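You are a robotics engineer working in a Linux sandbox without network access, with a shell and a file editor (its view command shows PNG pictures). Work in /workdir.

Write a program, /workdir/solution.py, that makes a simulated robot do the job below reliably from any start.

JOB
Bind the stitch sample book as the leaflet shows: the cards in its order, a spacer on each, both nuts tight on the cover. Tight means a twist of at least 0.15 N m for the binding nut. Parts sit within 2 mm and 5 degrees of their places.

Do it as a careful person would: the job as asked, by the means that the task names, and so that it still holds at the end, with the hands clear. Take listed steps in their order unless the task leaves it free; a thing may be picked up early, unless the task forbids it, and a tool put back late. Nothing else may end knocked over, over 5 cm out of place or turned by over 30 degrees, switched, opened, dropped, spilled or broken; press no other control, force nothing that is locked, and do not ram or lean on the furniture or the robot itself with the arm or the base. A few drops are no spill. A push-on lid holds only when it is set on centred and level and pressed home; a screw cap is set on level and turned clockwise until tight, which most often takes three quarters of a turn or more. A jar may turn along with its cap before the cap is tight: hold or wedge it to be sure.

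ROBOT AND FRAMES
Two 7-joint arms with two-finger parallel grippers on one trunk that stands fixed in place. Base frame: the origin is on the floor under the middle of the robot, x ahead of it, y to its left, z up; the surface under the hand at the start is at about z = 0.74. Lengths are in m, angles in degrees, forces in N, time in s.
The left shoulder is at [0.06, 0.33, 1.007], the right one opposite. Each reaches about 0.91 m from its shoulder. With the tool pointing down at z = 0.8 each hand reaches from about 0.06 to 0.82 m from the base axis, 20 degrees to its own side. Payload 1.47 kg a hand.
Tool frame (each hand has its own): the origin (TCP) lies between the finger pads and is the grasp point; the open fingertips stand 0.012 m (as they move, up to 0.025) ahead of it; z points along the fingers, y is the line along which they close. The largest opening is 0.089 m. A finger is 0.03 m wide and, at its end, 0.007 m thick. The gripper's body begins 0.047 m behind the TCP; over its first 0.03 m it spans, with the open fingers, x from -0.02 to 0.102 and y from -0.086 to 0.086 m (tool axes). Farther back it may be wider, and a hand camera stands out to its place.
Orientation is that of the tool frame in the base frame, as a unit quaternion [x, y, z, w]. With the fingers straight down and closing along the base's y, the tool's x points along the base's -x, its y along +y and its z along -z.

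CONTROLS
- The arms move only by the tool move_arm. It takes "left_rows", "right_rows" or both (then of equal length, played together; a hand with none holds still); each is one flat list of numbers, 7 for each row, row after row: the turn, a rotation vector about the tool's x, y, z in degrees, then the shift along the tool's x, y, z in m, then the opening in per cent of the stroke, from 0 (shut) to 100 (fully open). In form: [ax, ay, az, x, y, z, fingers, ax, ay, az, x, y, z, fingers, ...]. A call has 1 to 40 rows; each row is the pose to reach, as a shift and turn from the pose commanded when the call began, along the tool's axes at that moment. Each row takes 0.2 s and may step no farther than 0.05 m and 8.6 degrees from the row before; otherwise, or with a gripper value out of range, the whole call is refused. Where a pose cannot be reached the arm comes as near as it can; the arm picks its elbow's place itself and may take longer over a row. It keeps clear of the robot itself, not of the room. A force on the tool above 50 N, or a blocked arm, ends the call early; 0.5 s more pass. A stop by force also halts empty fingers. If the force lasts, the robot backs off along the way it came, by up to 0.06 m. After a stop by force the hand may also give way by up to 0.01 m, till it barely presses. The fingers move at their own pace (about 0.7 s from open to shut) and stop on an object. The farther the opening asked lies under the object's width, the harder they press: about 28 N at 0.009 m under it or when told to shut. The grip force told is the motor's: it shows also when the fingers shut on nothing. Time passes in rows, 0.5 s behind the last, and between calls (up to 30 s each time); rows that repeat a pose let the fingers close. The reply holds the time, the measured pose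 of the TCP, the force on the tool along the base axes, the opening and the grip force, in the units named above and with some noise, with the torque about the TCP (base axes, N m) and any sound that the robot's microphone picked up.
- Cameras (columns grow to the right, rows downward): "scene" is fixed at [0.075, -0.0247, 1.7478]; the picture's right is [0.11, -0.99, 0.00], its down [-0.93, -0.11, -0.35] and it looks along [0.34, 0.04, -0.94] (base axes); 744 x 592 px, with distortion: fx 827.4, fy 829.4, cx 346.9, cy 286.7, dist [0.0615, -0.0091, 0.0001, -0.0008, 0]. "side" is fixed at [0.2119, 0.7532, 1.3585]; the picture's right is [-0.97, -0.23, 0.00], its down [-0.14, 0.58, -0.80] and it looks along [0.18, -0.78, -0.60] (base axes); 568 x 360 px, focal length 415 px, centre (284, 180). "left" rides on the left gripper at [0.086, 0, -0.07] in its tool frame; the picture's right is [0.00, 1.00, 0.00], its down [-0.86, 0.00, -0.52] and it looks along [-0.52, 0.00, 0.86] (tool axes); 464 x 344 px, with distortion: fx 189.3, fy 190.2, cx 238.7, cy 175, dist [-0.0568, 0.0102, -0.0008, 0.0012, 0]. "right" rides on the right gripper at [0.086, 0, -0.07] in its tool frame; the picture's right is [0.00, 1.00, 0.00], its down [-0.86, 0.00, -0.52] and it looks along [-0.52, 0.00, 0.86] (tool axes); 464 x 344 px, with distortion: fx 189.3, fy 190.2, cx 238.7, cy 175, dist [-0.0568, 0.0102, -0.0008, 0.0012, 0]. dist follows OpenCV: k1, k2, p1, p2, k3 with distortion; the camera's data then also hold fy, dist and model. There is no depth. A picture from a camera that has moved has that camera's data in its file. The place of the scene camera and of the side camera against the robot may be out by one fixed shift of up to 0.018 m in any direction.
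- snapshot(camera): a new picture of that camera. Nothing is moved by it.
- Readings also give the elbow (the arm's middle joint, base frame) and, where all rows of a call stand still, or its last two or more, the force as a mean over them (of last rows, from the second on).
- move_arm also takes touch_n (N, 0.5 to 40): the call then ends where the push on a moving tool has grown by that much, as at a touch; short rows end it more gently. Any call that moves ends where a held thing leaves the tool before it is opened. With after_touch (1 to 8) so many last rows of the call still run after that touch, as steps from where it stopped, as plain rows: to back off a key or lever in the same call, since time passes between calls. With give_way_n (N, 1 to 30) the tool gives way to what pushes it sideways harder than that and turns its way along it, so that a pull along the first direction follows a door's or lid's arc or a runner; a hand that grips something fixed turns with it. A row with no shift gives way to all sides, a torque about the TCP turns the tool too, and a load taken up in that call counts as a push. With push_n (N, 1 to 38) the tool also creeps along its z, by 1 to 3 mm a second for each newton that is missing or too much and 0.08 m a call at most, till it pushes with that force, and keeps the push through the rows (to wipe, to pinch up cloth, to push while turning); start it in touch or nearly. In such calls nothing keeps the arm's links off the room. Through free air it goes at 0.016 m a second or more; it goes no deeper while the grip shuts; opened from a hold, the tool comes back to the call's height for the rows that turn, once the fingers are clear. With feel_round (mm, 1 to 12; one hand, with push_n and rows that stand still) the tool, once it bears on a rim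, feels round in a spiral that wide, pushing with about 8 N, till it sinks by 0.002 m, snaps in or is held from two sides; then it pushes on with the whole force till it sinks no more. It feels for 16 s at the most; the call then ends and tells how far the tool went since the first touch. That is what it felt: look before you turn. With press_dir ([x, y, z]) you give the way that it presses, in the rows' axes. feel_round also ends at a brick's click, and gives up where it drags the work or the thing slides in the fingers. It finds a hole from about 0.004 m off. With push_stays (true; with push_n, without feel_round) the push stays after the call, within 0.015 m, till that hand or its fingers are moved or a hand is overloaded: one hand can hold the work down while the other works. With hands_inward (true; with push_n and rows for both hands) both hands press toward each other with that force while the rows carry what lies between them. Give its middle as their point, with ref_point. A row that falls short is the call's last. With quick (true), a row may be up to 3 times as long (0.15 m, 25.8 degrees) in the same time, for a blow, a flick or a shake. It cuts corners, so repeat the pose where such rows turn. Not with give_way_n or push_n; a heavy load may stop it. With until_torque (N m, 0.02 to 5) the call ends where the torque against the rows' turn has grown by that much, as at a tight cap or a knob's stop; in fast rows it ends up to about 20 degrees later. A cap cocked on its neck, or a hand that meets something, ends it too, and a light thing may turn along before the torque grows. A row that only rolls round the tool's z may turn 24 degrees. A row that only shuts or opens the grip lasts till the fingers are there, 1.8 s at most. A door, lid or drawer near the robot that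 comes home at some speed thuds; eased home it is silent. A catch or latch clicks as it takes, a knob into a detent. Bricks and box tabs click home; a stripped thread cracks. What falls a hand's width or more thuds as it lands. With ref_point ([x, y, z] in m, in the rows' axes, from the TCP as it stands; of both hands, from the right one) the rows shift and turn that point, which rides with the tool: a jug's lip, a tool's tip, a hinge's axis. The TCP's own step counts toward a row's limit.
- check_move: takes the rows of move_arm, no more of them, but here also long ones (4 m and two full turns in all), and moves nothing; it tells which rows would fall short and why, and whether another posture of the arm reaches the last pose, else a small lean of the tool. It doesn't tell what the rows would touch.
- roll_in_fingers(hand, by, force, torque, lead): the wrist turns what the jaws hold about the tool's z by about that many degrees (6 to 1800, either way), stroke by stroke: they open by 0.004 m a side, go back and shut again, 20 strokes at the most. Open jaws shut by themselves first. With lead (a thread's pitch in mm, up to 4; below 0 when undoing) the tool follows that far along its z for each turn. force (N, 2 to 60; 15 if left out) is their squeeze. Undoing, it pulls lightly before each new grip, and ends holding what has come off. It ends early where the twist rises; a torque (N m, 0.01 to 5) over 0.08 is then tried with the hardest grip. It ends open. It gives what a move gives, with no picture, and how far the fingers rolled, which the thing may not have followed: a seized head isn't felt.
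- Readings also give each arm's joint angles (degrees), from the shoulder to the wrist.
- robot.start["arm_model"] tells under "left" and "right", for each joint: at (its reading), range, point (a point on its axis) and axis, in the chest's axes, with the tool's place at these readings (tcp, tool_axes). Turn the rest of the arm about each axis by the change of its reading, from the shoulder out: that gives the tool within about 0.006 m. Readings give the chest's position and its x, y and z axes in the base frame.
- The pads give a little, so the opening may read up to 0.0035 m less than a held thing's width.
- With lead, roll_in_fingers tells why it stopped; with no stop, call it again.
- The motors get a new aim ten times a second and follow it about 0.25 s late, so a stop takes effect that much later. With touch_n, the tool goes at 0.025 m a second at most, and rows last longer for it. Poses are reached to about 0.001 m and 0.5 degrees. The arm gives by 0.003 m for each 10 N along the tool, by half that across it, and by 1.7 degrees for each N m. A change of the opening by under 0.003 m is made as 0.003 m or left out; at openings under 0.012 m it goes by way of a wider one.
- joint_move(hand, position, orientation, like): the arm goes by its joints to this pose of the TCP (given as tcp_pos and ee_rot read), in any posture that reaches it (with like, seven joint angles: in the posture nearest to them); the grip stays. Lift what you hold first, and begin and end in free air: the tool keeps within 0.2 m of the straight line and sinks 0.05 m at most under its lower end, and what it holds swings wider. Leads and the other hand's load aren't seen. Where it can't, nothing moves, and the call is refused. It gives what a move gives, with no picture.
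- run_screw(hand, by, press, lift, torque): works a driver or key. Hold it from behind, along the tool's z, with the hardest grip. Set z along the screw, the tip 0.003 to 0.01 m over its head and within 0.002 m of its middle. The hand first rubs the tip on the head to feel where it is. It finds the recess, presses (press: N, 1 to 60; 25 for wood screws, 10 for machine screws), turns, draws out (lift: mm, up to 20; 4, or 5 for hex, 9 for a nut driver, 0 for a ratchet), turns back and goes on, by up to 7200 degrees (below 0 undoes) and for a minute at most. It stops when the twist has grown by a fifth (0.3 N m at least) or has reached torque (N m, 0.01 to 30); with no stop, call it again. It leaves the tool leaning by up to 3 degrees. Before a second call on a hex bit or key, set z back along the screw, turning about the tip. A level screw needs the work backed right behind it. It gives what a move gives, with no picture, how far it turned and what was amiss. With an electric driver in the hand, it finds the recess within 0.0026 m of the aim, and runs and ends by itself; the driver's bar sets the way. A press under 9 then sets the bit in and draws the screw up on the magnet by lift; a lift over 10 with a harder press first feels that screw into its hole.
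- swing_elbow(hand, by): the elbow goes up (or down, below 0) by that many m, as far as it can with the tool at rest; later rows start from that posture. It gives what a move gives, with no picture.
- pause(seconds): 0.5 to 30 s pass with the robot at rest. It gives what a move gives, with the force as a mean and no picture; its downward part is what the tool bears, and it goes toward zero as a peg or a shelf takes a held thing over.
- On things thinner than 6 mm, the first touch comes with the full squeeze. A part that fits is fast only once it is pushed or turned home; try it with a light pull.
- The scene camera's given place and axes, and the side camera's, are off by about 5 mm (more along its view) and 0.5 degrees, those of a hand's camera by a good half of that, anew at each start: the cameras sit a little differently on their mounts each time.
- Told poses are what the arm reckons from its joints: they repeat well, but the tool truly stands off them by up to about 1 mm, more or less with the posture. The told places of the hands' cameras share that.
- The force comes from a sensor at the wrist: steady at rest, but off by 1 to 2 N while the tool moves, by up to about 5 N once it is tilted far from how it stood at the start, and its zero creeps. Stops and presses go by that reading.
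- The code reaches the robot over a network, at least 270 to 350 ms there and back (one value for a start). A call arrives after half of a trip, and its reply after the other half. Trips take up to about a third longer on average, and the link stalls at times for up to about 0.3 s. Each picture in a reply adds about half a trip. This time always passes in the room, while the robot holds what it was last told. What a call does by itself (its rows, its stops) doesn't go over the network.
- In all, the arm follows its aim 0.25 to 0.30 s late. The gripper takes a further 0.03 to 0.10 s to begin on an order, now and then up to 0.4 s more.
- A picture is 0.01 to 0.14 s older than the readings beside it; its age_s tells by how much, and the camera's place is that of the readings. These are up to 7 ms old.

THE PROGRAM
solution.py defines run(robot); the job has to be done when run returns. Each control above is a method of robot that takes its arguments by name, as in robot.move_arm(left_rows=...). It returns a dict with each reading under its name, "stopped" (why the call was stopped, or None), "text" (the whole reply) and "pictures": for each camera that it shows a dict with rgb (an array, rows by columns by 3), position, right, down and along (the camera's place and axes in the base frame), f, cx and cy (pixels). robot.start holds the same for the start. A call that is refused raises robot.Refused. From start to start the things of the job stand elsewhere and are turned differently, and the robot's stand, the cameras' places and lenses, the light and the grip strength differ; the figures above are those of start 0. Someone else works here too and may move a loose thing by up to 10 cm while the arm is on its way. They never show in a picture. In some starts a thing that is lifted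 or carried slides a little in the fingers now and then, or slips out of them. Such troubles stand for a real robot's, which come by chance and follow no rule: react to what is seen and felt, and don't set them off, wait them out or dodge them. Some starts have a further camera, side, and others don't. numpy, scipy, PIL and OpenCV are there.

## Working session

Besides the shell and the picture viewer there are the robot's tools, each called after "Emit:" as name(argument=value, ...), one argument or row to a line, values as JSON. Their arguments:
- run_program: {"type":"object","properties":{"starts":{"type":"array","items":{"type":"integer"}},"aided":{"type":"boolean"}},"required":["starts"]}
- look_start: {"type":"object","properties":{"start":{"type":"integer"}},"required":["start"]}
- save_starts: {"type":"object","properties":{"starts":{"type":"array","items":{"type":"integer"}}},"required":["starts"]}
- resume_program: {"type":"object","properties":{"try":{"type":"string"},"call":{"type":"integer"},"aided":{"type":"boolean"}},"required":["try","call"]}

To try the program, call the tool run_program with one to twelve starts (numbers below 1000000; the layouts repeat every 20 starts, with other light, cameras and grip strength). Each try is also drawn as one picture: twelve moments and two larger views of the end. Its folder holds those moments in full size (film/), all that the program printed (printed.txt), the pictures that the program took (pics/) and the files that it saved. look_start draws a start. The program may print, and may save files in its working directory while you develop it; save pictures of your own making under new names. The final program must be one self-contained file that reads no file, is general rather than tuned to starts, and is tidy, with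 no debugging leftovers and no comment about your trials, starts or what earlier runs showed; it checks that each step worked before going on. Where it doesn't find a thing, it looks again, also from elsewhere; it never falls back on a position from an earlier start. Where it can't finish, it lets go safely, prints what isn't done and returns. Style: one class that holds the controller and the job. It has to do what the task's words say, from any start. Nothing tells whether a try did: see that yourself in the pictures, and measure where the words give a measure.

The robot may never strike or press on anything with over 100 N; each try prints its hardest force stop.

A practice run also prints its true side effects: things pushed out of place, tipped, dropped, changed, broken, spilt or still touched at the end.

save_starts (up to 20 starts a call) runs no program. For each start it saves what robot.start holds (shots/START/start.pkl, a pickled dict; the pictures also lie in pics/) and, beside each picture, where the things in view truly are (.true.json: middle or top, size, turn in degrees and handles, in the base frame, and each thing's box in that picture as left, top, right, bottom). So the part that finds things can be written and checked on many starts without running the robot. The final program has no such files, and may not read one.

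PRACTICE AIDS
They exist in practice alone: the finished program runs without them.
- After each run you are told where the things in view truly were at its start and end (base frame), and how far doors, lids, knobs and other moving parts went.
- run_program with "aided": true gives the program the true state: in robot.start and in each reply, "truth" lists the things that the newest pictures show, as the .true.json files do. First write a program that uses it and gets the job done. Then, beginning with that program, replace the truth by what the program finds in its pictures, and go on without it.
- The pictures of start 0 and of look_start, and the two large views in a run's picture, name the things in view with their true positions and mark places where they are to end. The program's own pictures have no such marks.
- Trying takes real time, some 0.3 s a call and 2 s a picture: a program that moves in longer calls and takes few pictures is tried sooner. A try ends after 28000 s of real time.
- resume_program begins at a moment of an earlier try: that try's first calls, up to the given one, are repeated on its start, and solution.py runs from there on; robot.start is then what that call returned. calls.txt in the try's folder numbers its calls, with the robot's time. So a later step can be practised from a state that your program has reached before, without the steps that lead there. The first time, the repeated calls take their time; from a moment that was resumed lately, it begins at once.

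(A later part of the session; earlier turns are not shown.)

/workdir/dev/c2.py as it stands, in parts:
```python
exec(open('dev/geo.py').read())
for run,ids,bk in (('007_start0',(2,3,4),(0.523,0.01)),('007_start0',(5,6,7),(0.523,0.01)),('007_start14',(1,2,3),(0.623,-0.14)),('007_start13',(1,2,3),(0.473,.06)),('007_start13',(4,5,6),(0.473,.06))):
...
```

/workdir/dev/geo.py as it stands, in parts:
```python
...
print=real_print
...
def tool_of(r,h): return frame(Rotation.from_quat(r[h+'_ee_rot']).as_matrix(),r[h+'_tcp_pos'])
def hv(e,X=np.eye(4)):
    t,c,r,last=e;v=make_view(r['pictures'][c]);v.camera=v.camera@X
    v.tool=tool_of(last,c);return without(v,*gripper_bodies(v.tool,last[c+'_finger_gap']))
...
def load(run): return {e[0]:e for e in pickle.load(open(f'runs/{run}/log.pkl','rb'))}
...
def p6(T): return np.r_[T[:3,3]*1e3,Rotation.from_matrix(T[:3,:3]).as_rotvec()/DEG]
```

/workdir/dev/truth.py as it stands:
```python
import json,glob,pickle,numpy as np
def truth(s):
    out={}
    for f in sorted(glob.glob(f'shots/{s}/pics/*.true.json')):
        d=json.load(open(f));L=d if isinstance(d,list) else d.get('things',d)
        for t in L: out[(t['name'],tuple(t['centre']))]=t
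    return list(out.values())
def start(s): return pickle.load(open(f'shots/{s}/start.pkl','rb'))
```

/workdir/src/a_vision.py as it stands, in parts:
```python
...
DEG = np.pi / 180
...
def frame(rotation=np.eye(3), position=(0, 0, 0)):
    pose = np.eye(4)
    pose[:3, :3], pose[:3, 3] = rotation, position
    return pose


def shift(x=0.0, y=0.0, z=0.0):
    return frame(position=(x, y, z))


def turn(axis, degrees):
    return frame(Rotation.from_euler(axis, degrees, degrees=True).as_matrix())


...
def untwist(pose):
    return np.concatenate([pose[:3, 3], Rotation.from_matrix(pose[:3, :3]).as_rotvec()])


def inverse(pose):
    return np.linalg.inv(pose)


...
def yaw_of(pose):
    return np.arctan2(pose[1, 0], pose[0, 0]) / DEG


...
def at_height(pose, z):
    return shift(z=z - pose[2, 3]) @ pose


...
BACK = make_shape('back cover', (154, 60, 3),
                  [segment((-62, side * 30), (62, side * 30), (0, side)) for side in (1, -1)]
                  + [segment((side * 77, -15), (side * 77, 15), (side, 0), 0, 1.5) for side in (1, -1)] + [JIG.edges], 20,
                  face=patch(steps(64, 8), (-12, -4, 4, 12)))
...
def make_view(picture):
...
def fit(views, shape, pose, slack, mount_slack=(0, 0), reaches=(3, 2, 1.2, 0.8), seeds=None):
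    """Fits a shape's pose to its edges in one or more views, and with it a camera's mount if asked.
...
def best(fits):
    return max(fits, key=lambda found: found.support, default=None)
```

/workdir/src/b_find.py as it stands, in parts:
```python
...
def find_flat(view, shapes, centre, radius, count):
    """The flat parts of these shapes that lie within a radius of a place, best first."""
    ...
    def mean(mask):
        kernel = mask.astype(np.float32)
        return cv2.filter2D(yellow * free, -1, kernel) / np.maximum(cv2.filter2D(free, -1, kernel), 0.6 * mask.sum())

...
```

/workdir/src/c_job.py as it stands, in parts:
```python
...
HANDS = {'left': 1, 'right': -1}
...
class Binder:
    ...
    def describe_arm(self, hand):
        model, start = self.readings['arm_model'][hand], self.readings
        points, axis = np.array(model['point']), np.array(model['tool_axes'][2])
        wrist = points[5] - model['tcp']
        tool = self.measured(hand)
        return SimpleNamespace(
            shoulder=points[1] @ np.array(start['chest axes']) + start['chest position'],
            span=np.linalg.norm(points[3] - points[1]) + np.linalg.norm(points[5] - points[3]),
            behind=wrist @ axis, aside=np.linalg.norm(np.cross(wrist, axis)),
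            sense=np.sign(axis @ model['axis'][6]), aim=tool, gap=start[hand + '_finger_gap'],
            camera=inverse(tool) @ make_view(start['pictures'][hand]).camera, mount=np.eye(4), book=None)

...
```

```bash
cd /workdir; for s in 0 14 2 17; do echo == $s; grep -v '^   #' runs/008_start$s/trace.txt | sed -n '4,22p' | cut -c1-230; done
```

```text
== 0
calibrated left -3.2112594 0.8413 [523.1 10.8 750.9 | 0.00 0.00 89.97] 0.8396 [523.1 10.8 750.0 | 0.00 0.00 89.94] [1.2 -0.2 3.1 | -0.19 0.00 0.06]
calibrated right 2.5876646 0.9078 [523.4 10.1 748.9 | 0.00 0.00 -89.83] 0.9078 [523.4 10.1 749.9 | 0.00 0.00 -89.83] [0.7 -0.2 -2.4 | -0.29 0.23 0.10]
STAGE ready 67.1 106 23
inspect card [364.4 -273.6 756.5 | 0.03 -0.21 -90.37] ((0.94 [349.1 -275.9 759.4 | 0.33 -0.21 -89.88] 0.3484))
held card 0.94 [0.2 1.3 0.2 | 0.38 0.35 -0.13] [511.9 9.4 809.7 | 0.59 -0.20 -90.01]
jig 0.75 [0.4 -0.0 0.0 | 0.00 0.00 0.00]
held card 0.91 [0.1 0.0 0.1 | 0.07 0.03 0.01] [522.7 9.0 788.0 | -0.19 -0.35 -90.00]
seated card 0.97 [0.6 -0.3 0.7 | 0.89 0.39 -0.11] 0.001382
inspect spacer [377.0 -103.2 759.1 | -0.10 -0.01 -0.01] ((1 [381.3 -99.9 759.4 | 0.01 -0.07 0.10] 0.06872) (1 [380.7 10.8 758.7 | 0.07 0.05 0.20] 0.08403) (0.95 [380.6 65.9 758.9 | 0.12 -0.06 0.07] 0.131))
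held spacer 0.92 [0.6 0.3 0.3 | 0.00 0.12 0.17] [532.5 8.9 810.1 | -0.20 -0.13 90.14]
jig 0.96 [-0.0 -0.0 0.0 | 0.00 0.00 0.00]
held spacer 0.93 [0.0 0.0 0.2 | -0.00 0.20 0.05] [532.4 9.4 810.5 | -0.35 0.01 90.17]
jig 0.96 [0.1 -0.0 0.0 | 0.00 0.00 -0.00]
held spacer 0.93 [-0.1 -0.0 -0.2 | -0.00 0.37 -0.03] [531.8 9.2 810.0 | -0.10 0.31 90.16]
jig 0.93 [-0.0 0.0 0.0 | 0.00 0.00 -0.00]
held spacer 0.93 [-0.0 -0.0 0.1 | 0.00 0.40 0.02] [531.8 9.4 809.8 | -0.23 0.23 90.14]
jig 0.96 [-0.1 -0.0 0.0 | 0.00 0.00 0.00]
held spacer 0.9 [0.1 0.1 0.2 | -0.01 -0.03 -0.05] [542.5 9.1 788.2 | 0.22 -0.13 90.09]
seated spacer 0.85 [0.1 -0.6 1.7 | 0.00 -0.05 -0.06] 0.001731
== 14
calibrated right -2.9739282 0.8886 [623.9 -139.4 750.8 | 0.00 0.00 90.32] 0.8806 [623.9 -139.4 749.8 | 0.00 0.00 90.34] [1.0 0.9 3.7 | -0.49 0.37 0.05]
calibrated left 4.5583982 0.8643 [622.5 -140.8 749.8 | -0.00 -0.00 -90.05] 0.8665 [622.5 -140.8 750.1 | -0.00 -0.00 -90.04] [0.8 -0.3 -0.4 | -0.22 -0.10 -0.07]
STAGE ready 67.5 107 23
inspect card [443.8 -428.2 760.5 | -0.15 -0.06 -89.77] ((0.99 [449.4 -425.1 758.9 | 0.27 -0.02 -89.74] 0.2468))
held card 0.33 [-1.6 1.7 -0.4 | 0.58 -1.08 -0.24] [577.8 -203.1 819.6 | -0.40 -1.36 -90.04]
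inspect card [543.7 -249.0 759.6 | 0.00 0.39 -92.62] ((0.99 [544.0 -250.6 759.3 | -2.14 9.70 -92.33] 8.886))
inspect card [544.0 -250.6 759.3 | -2.14 9.70 -92.33] ((1 [536.8 -252.5 759.6 | -2.11 10.44 -95.04] 9.467))
inspect card [536.8 -252.5 759.6 | -2.11 10.44 -95.04] ((0.99 [533.3 -253.5 761.8 | 0.34 0.23 -96.61] 0.3662))
held card 0.94 [-1.5 0.6 0.3 | 0.44 2.12 -0.02] [613.4 -139.4 810.0 | 1.92 1.13 -89.79]
jig 0.53 [0.2 0.0 0.0 | 0.00 0.00 -0.01]
held card 0.95 [0.1 0.0 0.0 | -0.07 -0.01 0.00] [624.6 -140.9 788.3 | 0.19 -0.08 -89.76]
seated card 0.98 [0.9 0.4 0.5 | 0.39 0.42 -0.08] 0.001019
inspect spacer [475.7 -252.7 758.0 | 0.00 -0.06 -0.14] ((1 [480.4 -138.7 757.8 | 0.04 0.10 0.22] 0.1051) (0.97 [480.2 -83.9 758.0 | 0.05 -0.03 0.11] 0.06179) (0.84 [476.3 -248.3 757.9 | 2.46 -0.11 177.48] 1.591))
held spacer 0.89 [1.3 -0.0 0.7 | 0.01 1.12 -0.19] [632.5 -139.7 810.7 | 1.29 0.63 -89.87]
jig 0.87 [0.0 -0.0 0.0 | 0.00 0.00 0.00]
held spacer 0.87 [-0.1 0.0 0.4 | 0.01 -0.29 0.12] [632.9 -137.6 810.3 | 0.08 -0.05 -89.60]
jig 0.73 [0.0 -0.1 0.0 | 0.00 0.00 0.01]
held spacer 0.84 [-0.0 0.0 0.1 | -0.01 0.04 0.04] [633.3 -138.5 809.7 | 0.18 0.05 -89.68]
jig 0.93 [-0.1 -0.0 0.0 | 0.00 0.00 0.00]
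== 2
calibrated right -3.35391 0.8902 [573.5 -90.2 750.4 | 0.00 0.00 89.74] 0.8878 [573.5 -90.3 749.7 | 0.00 0.00 89.74] [-1.0 -0.2 2.2 | -0.32 0.12 0.02]
calibrated left 3.1220741 0.7389 [571.7 -90.7 748.9 | -0.00 -0.00 -90.01] 0.7444 [571.7 -90.7 749.8 | -0.00 -0.00 -90.04] [-0.0 0.7 -1.6 | -0.19 -0.04 -0.04]
STAGE ready 71.0 110 24
inspect card [395.3 -374.7 759.6 | 0.01 0.00 -90.33] ((0.95 [398.6 -375.2 758.6 | -0.03 -0.14 -90.28] 0.1277))
held card 0.93 [-0.3 -0.5 0.7 | 0.23 -0.07 -0.24] [561.9 -89.9 810.2 | 0.10 -0.55 -90.48]
jig 0.8 [-0.1 -0.0 0.0 | 0.00 0.00 0.01]
held card 0.93 [-0.1 -0.0 0.1 | 0.19 0.03 -0.03] [574.7 -89.9 788.4 | 0.07 -0.21 -90.46]
seated card 0.96 [0.0 1.0 1.1 | 0.60 -0.46 -0.16] 0.001673
seated card 0.99 [-0.4 0.8 1.0 | 0.78 -0.32 -0.18] 0.001554
inspect spacer [428.2 -198.8 758.1 | 0.02 0.00 -0.38] ((1 [430.9 -200.1 759.1 | -0.00 0.10 -0.25] 0.0993) (0.99 [431.1 -90.0 758.3 | -0.01 0.13 -0.32] 0.1326) (0.95 [431.2 -34.5 757.8 | 0.04 0.09 -0.40] 0.1013))
held spacer 0.97 [-0.7 0.4 -0.1 | 0.00 0.23 -0.27] [582.0 -90.8 809.5 | -0.32 0.30 89.34]
jig 0.87 [-0.2 -0.0 0.0 | 0.00 0.00 0.01]
held spacer 0.84 [0.0 0.1 0.2 | -0.00 -0.11 0.02] [594.2 -90.2 788.2 | -0.03 0.07 89.73]
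seated spacer 0.88 [-0.4 0.9 1.4 | 0.00 -0.44 -0.08] 0.001784
seated spacer 0.89 [-0.4 0.8 1.4 | 0.01 -0.43 -0.11] 0.00173
seated spacer 0.87 [-0.4 1.0 1.3 | 0.00 -0.39 -0.11] 0.001621
inspect spacer [428.9 -145.1 757.3 | 0.03 0.16 -0.32] ((1 [431.3 -145.1 759.0 | -0.00 0.09 -0.24] 0.08671) (1 [431.4 -34.9 758.2 | 0.01 0.19 -0.26] 0.194) (0.99 [431.6 20.3 757.9 | -0.02 0.21 -0.29] 0.2093))
held spacer 0.91 [-1.2 0.1 0.0 | 0.00 0.18 -0.01] [582.5 -91.6 810.0 | -0.42 0.15 89.60]
jig 0.83 [-0.2 0.0 0.0 | 0.00 0.00 0.00]
== 17
calibrated left -3.0682645 0.7245 [622.0 59.1 749.6 | 0.00 0.00 89.93] 0.7309 [622.0 59.1 748.5 | 0.00 0.00 89.96] [1.1 -2.7 0.1 | -0.29 -0.04 -0.32]
calibrated right 3.073732 0.8705 [623.7 59.7 752.9 | 0.00 0.00 -89.67] 0.8601 [623.7 59.7 749.9 | 0.00 0.00 -89.65] [-1.0 -1.5 7.6 | -0.04 -0.03 -0.01]
STAGE ready 70.5 111 23
inspect card [446.6 -224.3 764.5 | 0.12 -0.12 -89.46] ((0.99 [448.5 -224.5 759.3 | 0.01 -0.26 -89.59] 0.239))
held card 0.92 [-0.3 -1.1 -0.1 | 0.28 -0.23 0.14] [611.7 60.0 809.7 | 0.25 -0.45 -89.35]
jig 0.63 [-0.0 -0.1 0.0 | 0.00 0.00 0.01]
held card 0.92 [0.0 -0.0 -0.0 | 0.02 -0.03 0.01] [612.6 59.4 809.5 | 0.29 -0.19 -89.52]
jig 0.42 [-0.1 -0.1 0.0 | 0.00 0.00 0.01]
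held card 0.91 [-0.0 -0.0 -0.0 | 0.05 -0.03 0.02] [624.4 59.7 788.5 | 0.30 -0.27 -89.50]
seated card 0.48 [-1.1 2.8 14.8 | 16.26 8.15 0.69] 0.02734
seated card 0.94 [0.2 0.7 0.8 | 0.63 -0.38 0.07] 0.001365
inspect spacer [479.2 -46.4 760.7 | 0.05 -0.26 0.41] ((1 [481.4 -49.9 759.2 | -0.00 -0.18 0.38] 0.176) (1 [480.3 60.4 757.7 | -0.09 -0.02 0.33] 0.08975) (0.88 [479.9 115.5 757.3 | -0.12 -0.08 0.17] 0.1439))
held spacer 0.37 [-6.8 0.0 0.1 | -0.03 23.14 -0.18] [609.0 37.6 816.3 | -15.86 19.33 75.77]
inspect spacer [480.0 3.5 756.6 | -0.01 -0.02 0.18] ((1 [481.2 5.1 759.0 | 0.01 -0.12 0.42] 0.1199) (1 [480.1 115.8 757.5 | -0.06 0.13 0.44] 0.1412) (0.97 [479.7 171.0 757.2 | -0.06 0.15 0.45] 0.1669))
held spacer 0.81 [-0.4 0.6 0.1 | -0.01 0.36 0.49] [632.4 59.3 809.4 | -0.43 0.41 90.82]
jig 0.71 [-0.1 0.0 0.0 | 0.00 0.00 0.01]
held spacer 0.83 [-0.2 0.0 0.1 | 0.01 -0.06 0.05] [644.4 59.7 788.2 | 0.00 -0.02 90.34]
seated spacer 0.85 [0.3 1.2 1.3 | 0.00 -0.50 0.02] 0.001767
seated spacer 0.86 [0.1 1.2 1.4 | 0.00 -0.24 0.03] 0.001588
```

```bash
cd /workdir; sed -n '/STAGE ready/,$p' runs/008_start14/trace.txt | sed -n '1,75p' | cut -c1-250
```

```text
STAGE ready 67.5 107 23
   #24 t72 w112 l n15 (0.3194 0.3897 1.01) y-90 j100 e[0.3 0.6 -0.5 | 0.00 -0.16 0.00] F(0.1 -0.2 0.2) Tz0.00 g0.0/20    
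   #25 t77 w119 r n21 (0.4329 -0.4247 0.8518) y-74 j29 e[-0.2 0.1 0.3 | 0.13 -0.04 0.02] F(0.2 0.1 -0.5) Tz0.01 g76.0/0    
   #26 t79 w121 r n2 (0.4442 -0.4283 0.8369) y-90 j43 e[0.1 -0.4 0.2 | 0.06 -0.14 0.07] F(0.3 0.1 0) Tz0.00 g76.0/0    
   #27 PIC 7 right
inspect card [443.8 -428.2 760.5 | -0.15 -0.06 -89.77] ((0.99 [449.4 -425.1 758.9 | 0.27 -0.02 -89.74] 0.2468))
   #28 t81 w125 r n3 (0.4492 -0.4248 0.7962) y-90 j41 e[-0.4 0.0 0.0 | -0.18 0.16 -0.06] F(0.5 -0.2 0) Tz0.00 g76.0/0    
   #29 t83 w128 r n5 (0.4489 -0.4249 0.7761) y-90 j38 e[-0.2 0.4 0.1 | -0.02 0.16 -0.06] F(-0.1 0.2 -0.2) Tz0.00 g76.0/0 {'touch_n': 4}   
   #30 t85 w131 r n2 (0.4488 -0.4246 0.7762) y-90 j38 e[-0.5 0.5 0.0 | -0.02 0.16 -0.06] F(-0.1 0.2 -0.1) Tz0.00 g55.9/17    
   #31 t87 w134 r n5 (0.4486 -0.4252 0.8371) y-90 j44 e[0.2 0.6 -0.0 | -0.02 0.13 -0.05] F(0.1 -0.2 -0.3) Tz0.00 g55.9/16    
   #32 t89 w138 r n10 (0.5748 -0.2032 0.8376) y-90 j72 e[0.6 0.5 -0.5 | -0.02 0.06 0.21] F(0.4 -0.2 -0.6) Tz-0.01 g49.1/0   stopped in row 8 (right hand): the held thing left the tool 
   #33 PIC 8 right
held card 0.33 [-1.6 1.7 -0.4 | 0.58 -1.08 -0.24] [577.8 -203.1 819.6 | -0.40 -1.36 -90.04]
   #34 t92 w144 r n2 (0.5748 -0.2032 0.8376) y-90 j72 e[0.5 0.4 -0.4 | -0.02 0.05 0.17] F(0.2 0.1 -0.1) Tz-0.01 g68.3/0    
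   #35 t98 w150 r n22 (0.5751 -0.2217 0.891) y75 j-86 e[-0.7 -0.4 -0.1 | -0.02 0.13 0.13] F(-0.1 -0.7 0.8) Tz-0.01 g68.3/0    
   #36 t99 w152 r n2 (0.575 -0.2233 0.8952) y90 j-102 e[-0.7 -0.8 0.6 | 0.06 -0.06 0.17] F(0.4 -0.1 0) Tz0.01 g68.3/0    
   #37 PIC 9 right
   #38 PIC 10 scene
   #39 t103 w160 r n3 (0.5614 -0.3304 0.9462) y90 j-109 e[0.0 -1.1 -0.3 | -0.07 0.25 -0.09] F(-0.4 -0.1 0) Tz-0.01 g68.3/0    
   #40 PIC 11 right
   #41 t110 w170 r n23 (0.5449 -0.2553 0.8452) y-78 j63 e[-0.3 0.3 0.6 | -0.02 0.05 -0.10] F(-0.1 -0.2 -0.2) Tz0.00 g76.3/0    
   #42 t111 w172 r n2 (0.544 -0.2493 0.8368) y-93 j76 e[0.3 -0.2 0.3 | -0.24 0.09 0.14] F(0.3 0.2 -0.2) Tz0.01 g76.3/0    
   #43 PIC 12 right
inspect card [543.7 -249.0 759.6 | 0.00 0.39 -92.62] ((0.99 [544.0 -250.6 759.3 | -2.14 9.70 -92.33] 8.886))
   #44 t114 w176 r n3 (0.5491 -0.2546 0.7979) y-93 j70 e[0.6 -0.1 -0.0 | 0.02 0.08 -0.01] F(-0.2 0.5 -0.4) Tz0.00 g76.3/0    
   #45 t116 w178 r n6 (0.5457 -0.2523 0.7784) y-93 j69 e[0.0 0.8 -0.1 | 0.02 0.08 -0.01] F(0.3 0.1 0) Tz0.01 g76.3/0 {'touch_n': 4}   
   #46 t118 w181 r n2 (0.5466 -0.2525 0.7801) y-93 j69 e[0.1 0.1 -1.9 | 0.02 0.08 -0.01] F(1.4 -0.5 2.9) Tz0.01 g50.8/2    
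   #47 t119 w184 r n2 (0.5465 -0.2528 0.778) y-93 j69 e[0.5 -0.1 0.5 | 0.02 0.06 -0.01] F(0 0.2 0) Tz0.01 g68.0/0    
   #48 t121 w186 r n4 (0.546 -0.2519 0.8367) y-93 j73 e[-0.5 0.5 0.5 | 0.10 0.13 -0.01] F(0.3 0.4 -0.4) Tz0.01 g68.0/0    
   #49 t122 w187 r n1 (0.5463 -0.2524 0.8367) y-93 j73 e[0.2 0.1 0.4 | 0.02 0.08 -0.01] F(0.4 0.1 -0.1) Tz0.01 g76.0/0    
   #50 PIC 13 right
inspect card [544.0 -250.6 759.3 | -2.14 9.70 -92.33] ((1 [536.8 -252.5 759.6 | -2.11 10.44 -95.04] 9.467))
   #51 t125 w194 r n2 (0.5428 -0.2572 0.7988) y-96 j72 e[0.8 -0.8 -0.8 | -0.22 0.06 -0.06] F(0.2 0.6 -0.1) Tz0.02 g76.0/0    
   #52 t127 w196 r n6 (0.5392 -0.2541 0.7783) y-96 j70 e[-0.2 0.1 0.2 | -0.22 0.06 -0.06] F(0.2 -0.2 0.2) Tz0.00 g76.0/0 {'touch_n': 4}   
   #53 t129 w198 r n2 (0.5399 -0.2547 0.7799) y-96 j70 e[0.2 -0.4 -1.6 | -0.06 0.05 -0.06] F(1.4 -0.4 3.2) Tz0.01 g51.2/4    
   #54 t130 w200 r n2 (0.5392 -0.2549 0.778) y-96 j70 e[0.6 0.1 0.7 | -0.05 0.04 -0.05] F(0.2 0.2 0.1) Tz0.01 g68.0/0    
   #55 t132 w203 r n4 (0.5393 -0.2542 0.8376) y-96 j75 e[-0.3 0.2 -0.5 | 0.05 0.11 -0.04] F(0 0.3 -0.2) Tz-0.01 g68.0/0    
   #56 t133 w204 r n1 (0.5393 -0.2542 0.8372) y-96 j75 e[-0.1 0.1 -0.1 | 0.02 0.12 -0.06] F(0.1 0.2 -0.1) Tz0.00 g76.0/0    
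   #57 PIC 14 right
inspect card [536.8 -252.5 759.6 | -2.11 10.44 -95.04] ((0.99 [533.3 -253.5 761.8 | 0.34 0.23 -96.61] 0.3662))
   #58 t136 w208 r n3 (0.5328 -0.2538 0.7986) y-97 j76 e[0.2 0.5 0.5 | -0.24 -0.11 0.20] F(-0.2 0.1 -0.4) Tz0.00 g76.0/0    
   #59 t137 w210 r n5 (0.5332 -0.2536 0.7787) y-97 j74 e[0.0 0.1 0.4 | -0.24 -0.11 0.20] F(0 0 0) Tz0.00 g76.0/0 {'touch_n': 4}   
   #60 t140 w215 r n2 (0.5336 -0.2532 0.7796) y-97 j74 e[-0.4 -0.2 -0.5 | -0.24 -0.11 0.20] F(-0.6 0.3 2.7) Tz-0.02 g55.9/17    
   #61 t141 w217 r n4 (0.5328 -0.2537 0.8362) y-97 j79 e[0.3 0.6 0.9 | -0.12 -0.18 -0.01] F(-0.1 0.1 -0.7) Tz-0.02 g55.9/17    
   #62 t143 w221 r n5 (0.6122 -0.1393 0.8271) y-90 j84 e[0.2 -0.0 0.4 | 0.08 0.11 0.14] F(-0.2 0.3 -0.3) Tz0.00 g55.9/16    
   #63 PIC 15 right
held card 0.94 [-1.5 0.6 0.3 | 0.44 2.12 -0.02] [613.4 -139.4 810.0 | 1.92 1.13 -89.79]
jig 0.53 [0.2 0.0 0.0 | 0.00 0.00 -0.01]
   #64 t146 w225 r n5 (0.6234 -0.1403 0.8165) y-90 j85 e[0.2 0.3 -0.2 | 0.18 -0.07 0.15] F(0 0.1 -0.3) Tz0.00 g55.9/16    
   #65 t148 w229 r n6 (0.6235 -0.1399 0.8058) y-90 j84 e[-0.2 0.1 -0.0 | 0.14 -0.06 0.12] F(0.1 -0.4 -0.5) Tz0.00 g55.9/16 {'touch_n': 3}   
   #66 PIC 16 right
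held card 0.95 [0.1 0.0 0.0 | -0.07 -0.01 0.00] [624.6 -140.9 788.3 | 0.19 -0.08 -89.76]
   #67 t152 w237 r n17 (0.6234 -0.1398 0.7724) y-90 j83 e[-0.3 0.2 -0.2 | 0.23 -0.14 -0.04] F(-0.5 -0.1 0.8) Tz0.01 g55.9/16 {'touch_n': 3}   
   #68 t154 w239 r n2 (0.6234 -0.1398 0.7723) y-90 j83 e[-0.3 0.2 -0.1 | 0.23 -0.14 -0.04] F(0.3 -0.2 -0.4) Tz0.00 g68.3/0    
   #69 t156 w242 r n5 (0.6237 -0.1405 0.8374) y-90 j86 e[0.4 -0.1 -0.3 | 0.18 -0.11 -0.03] F(0.2 0.1 -0.4) Tz0.00 g68.3/0    
   #70 PIC 17 right
seated card 0.98 [0.9 0.4 0.5 | 0.39 0.42 -0.08] 0.001019
   #71 t160 w247 r n12 (0.4757 -0.2521 0.8372) y-0 j4 e[-0.0 -0.6 -0.1 | -0.00 -0.06 -0.26] F(0.4 0.2 -0.4) Tz0.00 g36.4/0    
   #72 PIC 18 right
inspect spacer [475.7 -252.7 758.0 | 0.00 -0.06 -0.14] ((1 [480.4 -138.7 757.8 | 0.04 0.10 0.22] 0.1051) (0.97 [480.2 -83.9 758.0 | 0.05 -0.03 0.11] 0.06179) (0.84 [476.3 -248.3 757.9 | 2.46 -0.11 177.48] 1.591))
   #73 t162 w250 r n2 (0.4775 -0.2485 0.7989) y-3 j-2 e[0.1 0.1 -0.3 | -0.18 -0.12 0.13] F(0.3 0.2 -0.3) Tz0.00 g36.4/0    
   #74 t164 w253 r n6 (0.4776 -0.2489 0.7788) y-3 j-6 e[0.7 0.5 -0.3 | -0.18 -0.01 0.13] F(0.2 0.2 -0.2) Tz0.00 g36.4/0 {'touch_n': 4}   
   #75 t166 w256 r n2 (0.4775 -0.2488 0.7789) y-3 j-6 e[0.6 0.4 -0.4 | -0.18 -0.01 0.13] F(0.1 0.3 -0.2) Tz0.00 g16.0/18    
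   #76 t168 w259 r n4 (0.4766 -0.2487 0.8371) y-3 j4 e[-0.4 0.3 -0.0 | -0.03 -0.01 0.10] F(0.5 0 -0.8) Tz-0.01 g16.0/18    
   #77 t171 w265 r n13 (0.6318 -0.1386 0.8311) y90 j-85 e[0.2 -0.5 -0.3 | -0.31 0.17 0.05] F(0 0.2 -0.1) Tz0.00 g16.0/18    
   #78 PIC 19 right
held spacer 0.89 [1.3 -0.0 0.7 | 0.01 1.12 -0.19] [632.5 -139.7 810.7 | 1.29 0.63 -89.87]
jig 0.87 [0.0 -0.0 0.0 | 0.00 0.00 0.00]
   #79 t174 w270 r n5 (0.6446 -0.1368 0.8194) y90 j-85 e[0.2 0.2 -0.4 | -0.16 0.16 -0.25] F(0.3 0.2 -0.3) Tz0.01 g16.0/18    
   #80 t176 w273 r n6 (0.6449 -0.1366 0.8146) y90 j-85 e[0.4 0.5 -0.1 | 0.04 -0.04 -0.20] F(-0.1 -0.1 0.5) Tz-0.01 g16.0/18 {'touch_n': 3}  stopped in row 6 (right hand): TOUCH 
   #81 t177 w276 r n3 (0.6451 -0.1367 0.8143) y90 j-85 e[0.3 0.7 0.0 | -0.12 -0.20 -0.04] F(-0.3 0 0.3) Tz-0.02 g16.0/18 {'touch_n': 4}  stopped in row 3 (right hand): TOUCH 
   #82 t179 w279 r n3 (0.6454 -0.1367 0.8141) y90 j-85 e[0.3 1.0 0.0 | -0.12 -0.36 0.12] F(0.1 0.2 0.1) Tz0.00 g16.0/17 {'touch_n': 6}  stopped in row 3 (right hand): TOUCH 
   #83 t180 w281 r n2 (0.6437 -0.1365 0.8364) y90 j-84 e[0.5 -0.7 0.7 | -0.12 -0.36 0.12] F(0.3 0 -0.7) Tz-0.01 g16.0/18    
   #84 t181 w283 r n2 (0.6326 -0.1363 0.8301) y90 j-85 e[0.8 0.2 -0.1 | -0.07 0.24 0.07] F(0.4 0.5 0) Tz0.00 g16.0/18    
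   #85 PIC 20 right
```

```bash
cd /workdir; sed -n '/#85 PIC/,$p' runs/008_start14/trace.txt | sed -n '1,42p' | cut -c1-200; cat > dev/c3.py <<'E'
exec(open('dev/geo.py').read())
L=load('008_start14');st=pickle.load(open('runs/008_start14/state_ready.pkl','rb'))
arm=st['arms']['right']
print(p6(arm.camera),p6(arm.book))
for i in (19,20,21):
    t,c,r,last=L[i];v=make_view(r['pictures'][c]);T=v.camera@inverse(arm.camera)
    print(untwist(inverse(tool_of(last,c))@T)*np.repeat([1e3,1/DEG],3),T[:3,3],T[:3,2],{k:x for k,x in r['pictures'][c].items() if k in('position','right','age_s')})
E
python3 dev/c3.py; grep -m1 'commanded pose now' runs/007_start13/printed.txt | head -c 10; python3 - <<'E'
import pickle
L=pickle.load(open('/workdir/runs/005_start0/log.pkl','rb'))
print([e[3]['stopped'] for e in L if e[3].get('stopped')][:2])
E
```

```text
   #85 PIC 20 right
held spacer 0.87 [-0.1 0.0 0.4 | 0.01 -0.29 0.12] [632.9 -137.6 810.3 | 0.08 -0.05 -89.60]
jig 0.73 [0.0 -0.1 0.0 | 0.00 0.00 0.01]
   #86 t184 w288 r n5 (0.6446 -0.1367 0.8188) y90 j-86 e[0.6 0.3 -0.2 | -0.08 -0.05 -0.04] F(0.3 0 -0.2) Tz0.00 g16.0/18    
   #87 t186 w291 r n6 (0.6445 -0.1369 0.8143) y90 j-86 e[0.3 0.1 -0.0 | -0.07 -0.04 -0.03] F(-0.4 0.1 0.1) Tz-0.02 g16.0/18 {'touch_n': 3}  stopped in row 5 (right hand): TOUCH 
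   #88 t187 w294 r n4 (0.6448 -0.137 0.8142) y90 j-86 e[0.2 0.4 0.1 | 0.10 -0.04 0.13] F(-0.4 0.3 0.5) Tz-0.04 g16.0/18 {'touch_n': 4}  stopped in row 3 (right hand): TOUCH 
   #89 t189 w297 r n4 (0.6449 -0.1369 0.8133) y90 j-86 e[0.3 0.5 0.0 | -0.14 -0.45 0.13] F(-0.5 0.1 0.7) Tz-0.03 g16.0/18 {'touch_n': 6}  stopped in row 4 (right hand): TOUCH 
   #90 t190 w299 r n2 (0.6444 -0.1373 0.8369) y90 j-86 e[-0.1 0.0 0.2 | 0.02 0.04 0.13] F(0.5 0.1 -0.5) Tz0.00 g16.0/18    
   #91 t192 w301 r n2 (0.6326 -0.1374 0.8294) y90 j-86 e[-0.1 0.3 0.2 | 0.00 0.03 0.11] F(0.3 -0.2 0) Tz0.00 g16.0/18    
   #92 PIC 21 right
held spacer 0.84 [-0.0 0.0 0.1 | -0.01 0.04 0.04] [633.3 -138.5 809.7 | 0.18 0.05 -89.68]
jig 0.93 [-0.1 -0.0 0.0 | 0.00 0.00 0.00]
   #93 t194 w306 r n5 (0.6455 -0.137 0.8187) y90 j-86 e[0.2 -0.0 -0.2 | 0.01 0.07 0.07] F(0.4 0.2 0) Tz0.01 g16.0/18    
   #94 t196 w310 r n6 (0.6458 -0.1367 0.8144) y90 j-86 e[0.4 0.3 -0.1 | 0.01 0.06 0.06] F(0.1 0.5 0.6) Tz-0.01 g16.0/18 {'touch_n': 3}  stopped in row 5 (right hand): TOUCH 
   #95 t197 w313 r n4 (0.646 -0.1369 0.8142) y90 j-86 e[0.2 0.5 -0.0 | 0.01 -0.27 0.22] F(0.2 0.1 0.1) Tz-0.01 g16.0/18 {'touch_n': 4}  stopped in row 4 (right hand): TOUCH 
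   #96 t199 w317 r n4 (0.6462 -0.1367 0.8139) y90 j-87 e[0.4 0.7 -0.0 | -0.15 -0.26 -0.19] F(0.8 0 0) Tz0.01 g16.0/17 {'touch_n': 6}  stopped in row 4 (right hand): TOUCH 
   #97 t200 w319 r n2 (0.6454 -0.1369 0.8368) y90 j-86 e[0.2 -0.1 0.3 | -0.15 -0.26 -0.19] F(0.1 0 -0.4) Tz0.00 g16.0/17    
   #98 t202 w321 r n2 (0.6322 -0.1367 0.8298) y90 j-86 e[0.6 -0.1 -0.3 | -0.15 -0.25 -0.17] F(0.4 -0.1 0.1) Tz0.00 g16.0/18    
   #99 PIC 22 right
held spacer 0.83 [0.0 -0.0 -0.0 | -0.01 -0.22 -0.01] [632.8 -138.0 809.5 | -0.17 -0.42 -89.50]
jig 0.73 [-0.1 -0.0 0.0 | 0.00 0.00 0.00]
   #100 t204 w327 r n5 (0.6438 -0.1368 0.8188) y90 j-87 e[0.4 0.7 -0.2 | 0.10 0.10 -0.16] F(0.2 0.2 0) Tz0.01 g16.0/18    
   #101 t206 w330 r n6 (0.6432 -0.1373 0.8079) y90 j-88 e[-0.2 -0.1 0.2 | 0.00 -0.00 -0.05] F(0 0.1 -0.1) Tz0.00 g16.0/17 {'touch_n': 3}   
   #102 PIC 23 right
held spacer 0.79 [-0.0 0.0 0.1 | 0.01 0.07 0.03] [644.1 -138.5 787.7 | 0.16 0.11 -89.48]
   #103 t211 w339 r n14 (0.6428 -0.1371 0.7812) y90 j-88 e[-0.0 -0.5 0.1 | 0.08 0.08 -0.05] F(0.4 0.2 0.7) Tz-0.01 g16.0/18 {'touch_n': 3}   
   #104 t212 w342 r n2 (0.6427 -0.1371 0.7812) y90 j-88 e[-0.0 -0.6 0.1 | 0.08 0.08 -0.05] F(0.1 0.3 0) Tz0.00 g28.4/0    
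   #105 t214 w344 r n4 (0.6436 -0.1372 0.8375) y90 j-87 e[-0.1 0.5 -0.4 | -0.10 0.06 -0.12] F(0.2 0.1 -0.2) Tz0.00 g28.1/0    
   #106 PIC 24 right
seated spacer 0.82 [-1.4 0.1 1.9 | 0.00 -0.07 0.32] 0.001991
   #107 t216 w348 r n2 (0.6448 -0.1384 0.7991) y90 j-88 e[0.6 1.0 -1.0 | -0.08 0.05 -0.09] F(0.2 -0.2 -0.2) Tz0.00 g0.0/21    
   #108 t220 w355 r n10 (0.6442 -0.1387 0.78) y90 j-89 e[0.4 0.4 -0.9 | -0.16 0.13 -0.01] F(1.1 0.2 2.6) Tz0.00 g0.0/22 {'touch_n': 5}   
   #109 t222 w358 r n4 (0.6433 -0.1388 0.8366) y90 j-87 e[0.3 -0.6 0.5 | -0.08 0.05 -0.09] F(0.3 0 -0.3) Tz0.00 g0.0/21    
   #110 t223 w359 r n1 (0.6431 -0.137 0.8367) y90 j-86 e[0.1 -0.1 0.5 | -0.08 0.05 -0.09] F(0.5 0.1 -0.2) Tz-0.01 g28.1/0    
   #111 PIC 25 right
seated spacer 0.84 [-1.1 -0.1 1.9 | -0.00 0.04 0.29] 0.001898
   #112 t224 w363 r n2 (0.6444 -0.1397 0.8) y90 j-88 e[-0.7 0.6 -1.9 | -0.14 0.12 0.01] F(0.6 0.1 0.4) Tz-0.02 g0.0/23    
   #113 t227 w367 r n10 (0.6432 -0.1389 0.7798) y90 j-89 e[0.2 -0.6 -0.7 | 0.02 0.12 -0.08] F(-0.8 -0.2 3) Tz0.02 g0.0/22 {'touch_n': 5}   
   #114 t229 w371 r n4 (0.6431 -0.139 0.8356) y90 j-87 e[0.1 -0.7 1.5 | -0.06 0.04 -0.08] F(0.2 -0.3 0.1) Tz0.00 g0.0/23    
   #115 t230 w372 r n1 (0.6429 -0.1372 0.8368) y90 j-87 e[-0.1 -0.3 0.3 | -0.06 0.04 -0.08] F(0.5 -0.3 -0.1) Tz0.00 g28.1/0    
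   #116 PIC 26 right
seated spacer 0.85 [-1.2 0.2 2.1 | 0.00 -0.05 0.28] 0.002166
[ 85.3   -0.13 -70.4  -24.44 -24.45  87.54] [ 623.92 -139.44  749.78    0.      0.    -89.66]
[ 0.81  1.01  0.04 -0.1  -0.07 -0.01] [ 0.63 -0.14  0.83] [ 0.01  0.   -1.  ] {'position': array([ 0.63, -0.05,  0.9 ]), 'right': array([1.  , 0.  , 0.01]), 'age_s': 0.044}
[ 0.8   0.73 -0.04 -0.    0.07 -0.01] [ 0.63 -0.14  0.83] [ 0.   -0.01 -1.  ] {'position': array([ 0.63, -0.05,  0.9 ]), 'right': array([1.  , 0.01, 0.  ]), 'age_s': 0.039}
[ 0.9   1.05 -0.02 -0.09  0.07 -0.04] [ 0.63 -0.14  0.83] [ 0.   -0.01 -1.  ] {'position': array([ 0.63, -0.05,  0.9 ]), 'right': array([1., 0., 0.]), 'age_s': 0.031}
   #12 t40["stopped in row 22 (right hand): the force on the tool changed by as much as was asked; the commanded pose now lies on the row's line, as far along as the tool got", "stopped in row 21 (right hand): the force on the tool changed by as much as was asked; the commanded pose now lies on the row's line, as far along as the tool got"]
```

```bash
cd /workdir; cat > dev/c3.py <<'E'
exec(open('dev/geo.py').read())
L=load('008_start14')
nom=frame(Rotation.from_matrix(np.column_stack([[0,1,0],[-.857,0,-.515],[-.515,0,.857]])).as_matrix(),(.086,0,-.07))
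for i in list(range(0,22)):
    t,c,r,last=L[i]
    if c=='scene':continue
    v=make_view(r['pictures'][c]);T=tool_of(last,c);X=inverse(T)@v.camera
    print(i,c,p6(T)[:3],round(yaw_of(T)),X[:3,3]*1e3,'base-frame diff',(v.camera[:3,3]-(T@nom)[:3,3])*1e3,p6(inverse(nom)@X)[3:])
r=start(14)
for c in HANDS:
    v=make_view(r['pictures'][c]);T=tool_of(r,c);X=inverse(T)@v.camera;print(c,X[:3,3]*1e3,r['pictures'][c]['position'],r[c+'_tcp_pos'],r[c+'_ee_rot'])
E
python3 dev/c3.py
```

```text
0 right [ 755.1 -169.9 1077.3] 174 [ 85.12  -0.11 -70.07] base-frame diff [ 0.64 -0.18  0.59] [-0.29  0.06 -0.01]
1 right [ 623.6 -121.3  839.3] 0 [ 87.1    0.33 -70.2 ] base-frame diff [ 1.1  -0.32  0.2 ] [-0.12 -0.1   0.1 ]
2 right [ 628.3 -137.8  868.7] 90 [ 86.3    0.92 -70.48] base-frame diff [0.92 0.3  0.48] [-0.11  0.04  0.08]
3 right [ 621.9 -134.9  839. ] 165 [ 85.38   0.23 -70.73] base-frame diff [0.66 0.06 0.73] [-0.18 -0.04  0.06]
4 left [ 602.2 -121.1  841. ] 0 [ 84.46   1.03 -68.27] base-frame diff [-1.54 -1.03 -1.73] [-0.11  0.07  0.01]
5 left [ 593.9 -118.1  870.1] -90 [ 86.5    0.86 -68.16] base-frame diff [-0.86 -0.5  -1.84] [-0.24  0.07 -0.09]
6 left [ 600.5 -122.8  838.8] -165 [ 87.51  -0.26 -69.08] base-frame diff [-1.4  -0.64 -0.92] [-0.24 -0.01 -0.12]
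7 right [ 444.2 -428.3  836.9] -90 [ 86.2   -0.66 -70.5 ] base-frame diff [ 0.66 -0.2   0.5 ] [-0.11 -0.05 -0.25]
8 right [ 574.8 -203.2  837.6] -90 [ 86.3   -1.06 -70.16] base-frame diff [ 1.06 -0.3   0.16] [-0.14  0.05 -0.12]
9 right [ 575.  -223.3  895.2] 90 [ 86.65   1.36 -70.91] base-frame diff [1.37 0.44 1.03] [-0.05 -0.01  0.06]
11 right [ 561.4 -330.4  946.2] 90 [ 86.02   1.12 -70.04] base-frame diff [1.12 0.01 0.05] [-0.3   0.03  0.04]
12 right [ 544.  -249.3  836.8] -93 [ 86.63  -1.27 -70.24] base-frame diff [ 1.25 -0.69  0.23] [-0.17  0.06 -0.22]
13 right [ 546.3 -252.4  836.7] -93 [ 86.3   -0.65 -70.23] base-frame diff [ 0.66 -0.35  0.12] [-0.11 -0.02 -0.09]
14 right [ 539.3 -254.2  837.2] -96 [ 86.27  -0.59 -70.34] base-frame diff [ 0.6  -0.35  0.23] [-0.17  0.01 -0.07]
15 right [ 612.2 -139.3  827.1] -90 [ 86.4  -1.  -70.9] base-frame diff [ 1.  -0.4  0.9] [-0.11  0.02 -0.05]
16 right [ 623.5 -139.9  805.8] -90 [ 86.74  -0.89 -70.31] base-frame diff [ 0.89 -0.73  0.32] [-0.2  -0.02 -0.1 ]
17 right [ 623.7 -140.5  837.4] -90 [ 86.44  -0.65 -70.43] base-frame diff [ 0.66 -0.42  0.44] [-0.19 -0.07  0.03]
18 right [ 475.7 -252.1  837.2] 0 [ 87.     0.27 -70.4 ] base-frame diff [ 1.   -0.27  0.4 ] [-0.07  0.01  0.11]
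19 right [ 631.8 -138.6  831.1] 90 [ 86.2    0.74 -70.25] base-frame diff [0.74 0.2  0.26] [-0.26  0.1   0.01]
20 right [ 632.6 -136.3  830.1] 90 [ 86.01   0.59 -70.55] base-frame diff [0.58 0.02 0.55] [-0.12  0.01 -0.04]
21 right [ 632.6 -137.4  829.4] 90 [ 86.11   0.74 -70.52] base-frame diff [0.74 0.12 0.52] [-0.12  0.11 -0.02]
left [ 86.8   -0.64 -68.9 ] [ 0.41 -0.01  1.13] [0.4944, -0.005, 1.0653] [0.0, 1.0, -0.001, 0.0]
right [ 85.3   -0.13 -70.4 ] [ 0.35 -0.32  1.12] [0.4306, -0.3154, 1.0536] [-0.001, 1.0, 0.0, 0.0]
```

```bash
cd /workdir; cat > dev/c4.py <<'E'
exec(open('dev/geo.py').read())
nom=frame(Rotation.from_matrix(np.column_stack([[0,1,0],[-.857,0,-.515],[-.515,0,.857]])).as_matrix(),(.086,0,-.07))
for run,bk in (('008_start0',(0.523,0.01)),('008_start14',(0.623,-0.14)),('008_start2',(0.573,-.09)),('008_start17',(0.623,.06))):
  L=load(run);st=pickle.load(open(f'runs/{run}/state_ready.pkl','rb'))
  n=max(i for i in L if L[i][3]['clock']<st['readings']['clock'])
  for ids in (range(n-5,n-2),range(n-2,n+1)):
    c=L[ids[0]][1]
    for mode in (0,1):
        views=[hv(L[i]) for i in ids]
        if mode:
            for v in views: v.camera=v.tool@nom
        true=shift(*bk,0.75)@turn('z',-90)
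        seeds=[best(find_flat(v,(BACK,),true[:3,3],0.1,4)).pose for v in views]
        seeds=[s if s[:3,0]@true[:3,0]>0 else s@turn('z',180) for s in seeds]
        ex=fit(views,BACK,at_height(true,st['arms'][c].book[2,3]),(5,5,0,0,0,1),(3,.4),(2,2,1.2,.8),seeds)
        for v in views: v.camera=v.camera@ex.mount
        per=[p6(inverse(ex.pose)@fit([v],BACK,ex.pose,(2,2,2,0,0,1)).pose)[:3] for v in views]
        print(run,c[0],mode,round(ex.support,2),p6(ex.pose)[[0,1,2,5]]-[bk[0]*1e3,bk[1]*1e3,749,-90],p6(ex.mount),'rms %.2f'%np.sqrt(np.mean(np.square(per))))
E
python3 dev/c4.py
```

```text
008_start0 l 0 0.84 [ 0.09  0.81  0.98 -0.06] [ 1.24 -0.21  3.05 -0.18 -0.02  0.03] rms 0.14
008_start0 l 1 0.81 [ 0.02 -0.09  0.98 -0.07] [ 1.06 -0.62  3.81 -0.24 -0.01  0.11] rms 0.21
008_start0 r 0 0.9 [0.45 0.11 0.88 0.15] [ 0.69 -0.17 -2.44 -0.29  0.22  0.12] rms 0.21
008_start0 r 1 0.78 [0.55 0.32 0.88 0.25] [ 0.79 -0.1  -2.49 -0.46  0.11  0.05] rms 0.23
008_start14 r 0 0.88 [0.91 0.56 0.78 0.29] [ 1.02  0.89  3.7  -0.49  0.36  0.08] rms 0.13
008_start14 r 1 0.89 [-0.19  0.59  0.78  0.26] [ 1.53  1.26  3.17 -0.52  0.2   0.13] rms 0.14
008_start14 l 0 0.87 [-0.47 -0.79  1.08 -0.03] [ 0.8  -0.27 -0.4  -0.22 -0.09 -0.07] rms 0.13
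008_start14 l 1 0.8 [ 0.39  0.25  1.08 -0.03] [ 0.8  -1.39  1.23 -0.59 -0.02 -0.14] rms 0.44
008_start2 r 0 0.88 [ 0.49 -0.25  0.68 -0.22] [-1.   -0.15  2.22 -0.31  0.13 -0.02] rms 0.18
008_start2 r 1 0.83 [-0.17  0.48  0.68 -0.02] [-1.14 -0.25  1.65 -0.39  0.14 -0.04] rms 0.37
008_start2 l 0 0.74 [-1.27 -0.69  0.78 -0.04] [-0.01  0.72 -1.55 -0.2  -0.05 -0.05] rms 0.16
008_start2 l 1 0.65 [-0.79 -0.12  0.78 -0.05] [-1.37  0.83 -1.34 -0.2   0.17  0.13] rms 0.53
008_start17 l 0 0.72 [-1.02 -0.94 -0.52 -0.02] [ 1.05 -2.7   0.09 -0.3  -0.02 -0.32] rms 0.15
008_start17 l 1 0.7 [-0.85 -0.21 -0.52 -0.15] [ 1.91 -2.27 -0.05 -0.16 -0.17 -0.29] rms 0.21
008_start17 r 0 0.86 [ 0.67 -0.3   0.88  0.3 ] [-0.91 -1.49  7.65 -0.04 -0.05  0.03] rms 0.08
008_start17 r 1 0.68 [0.42 0.24 0.88 0.32] [-0.29 -3.57  7.92 -0.74 -0.13 -0.01] rms 0.54
```

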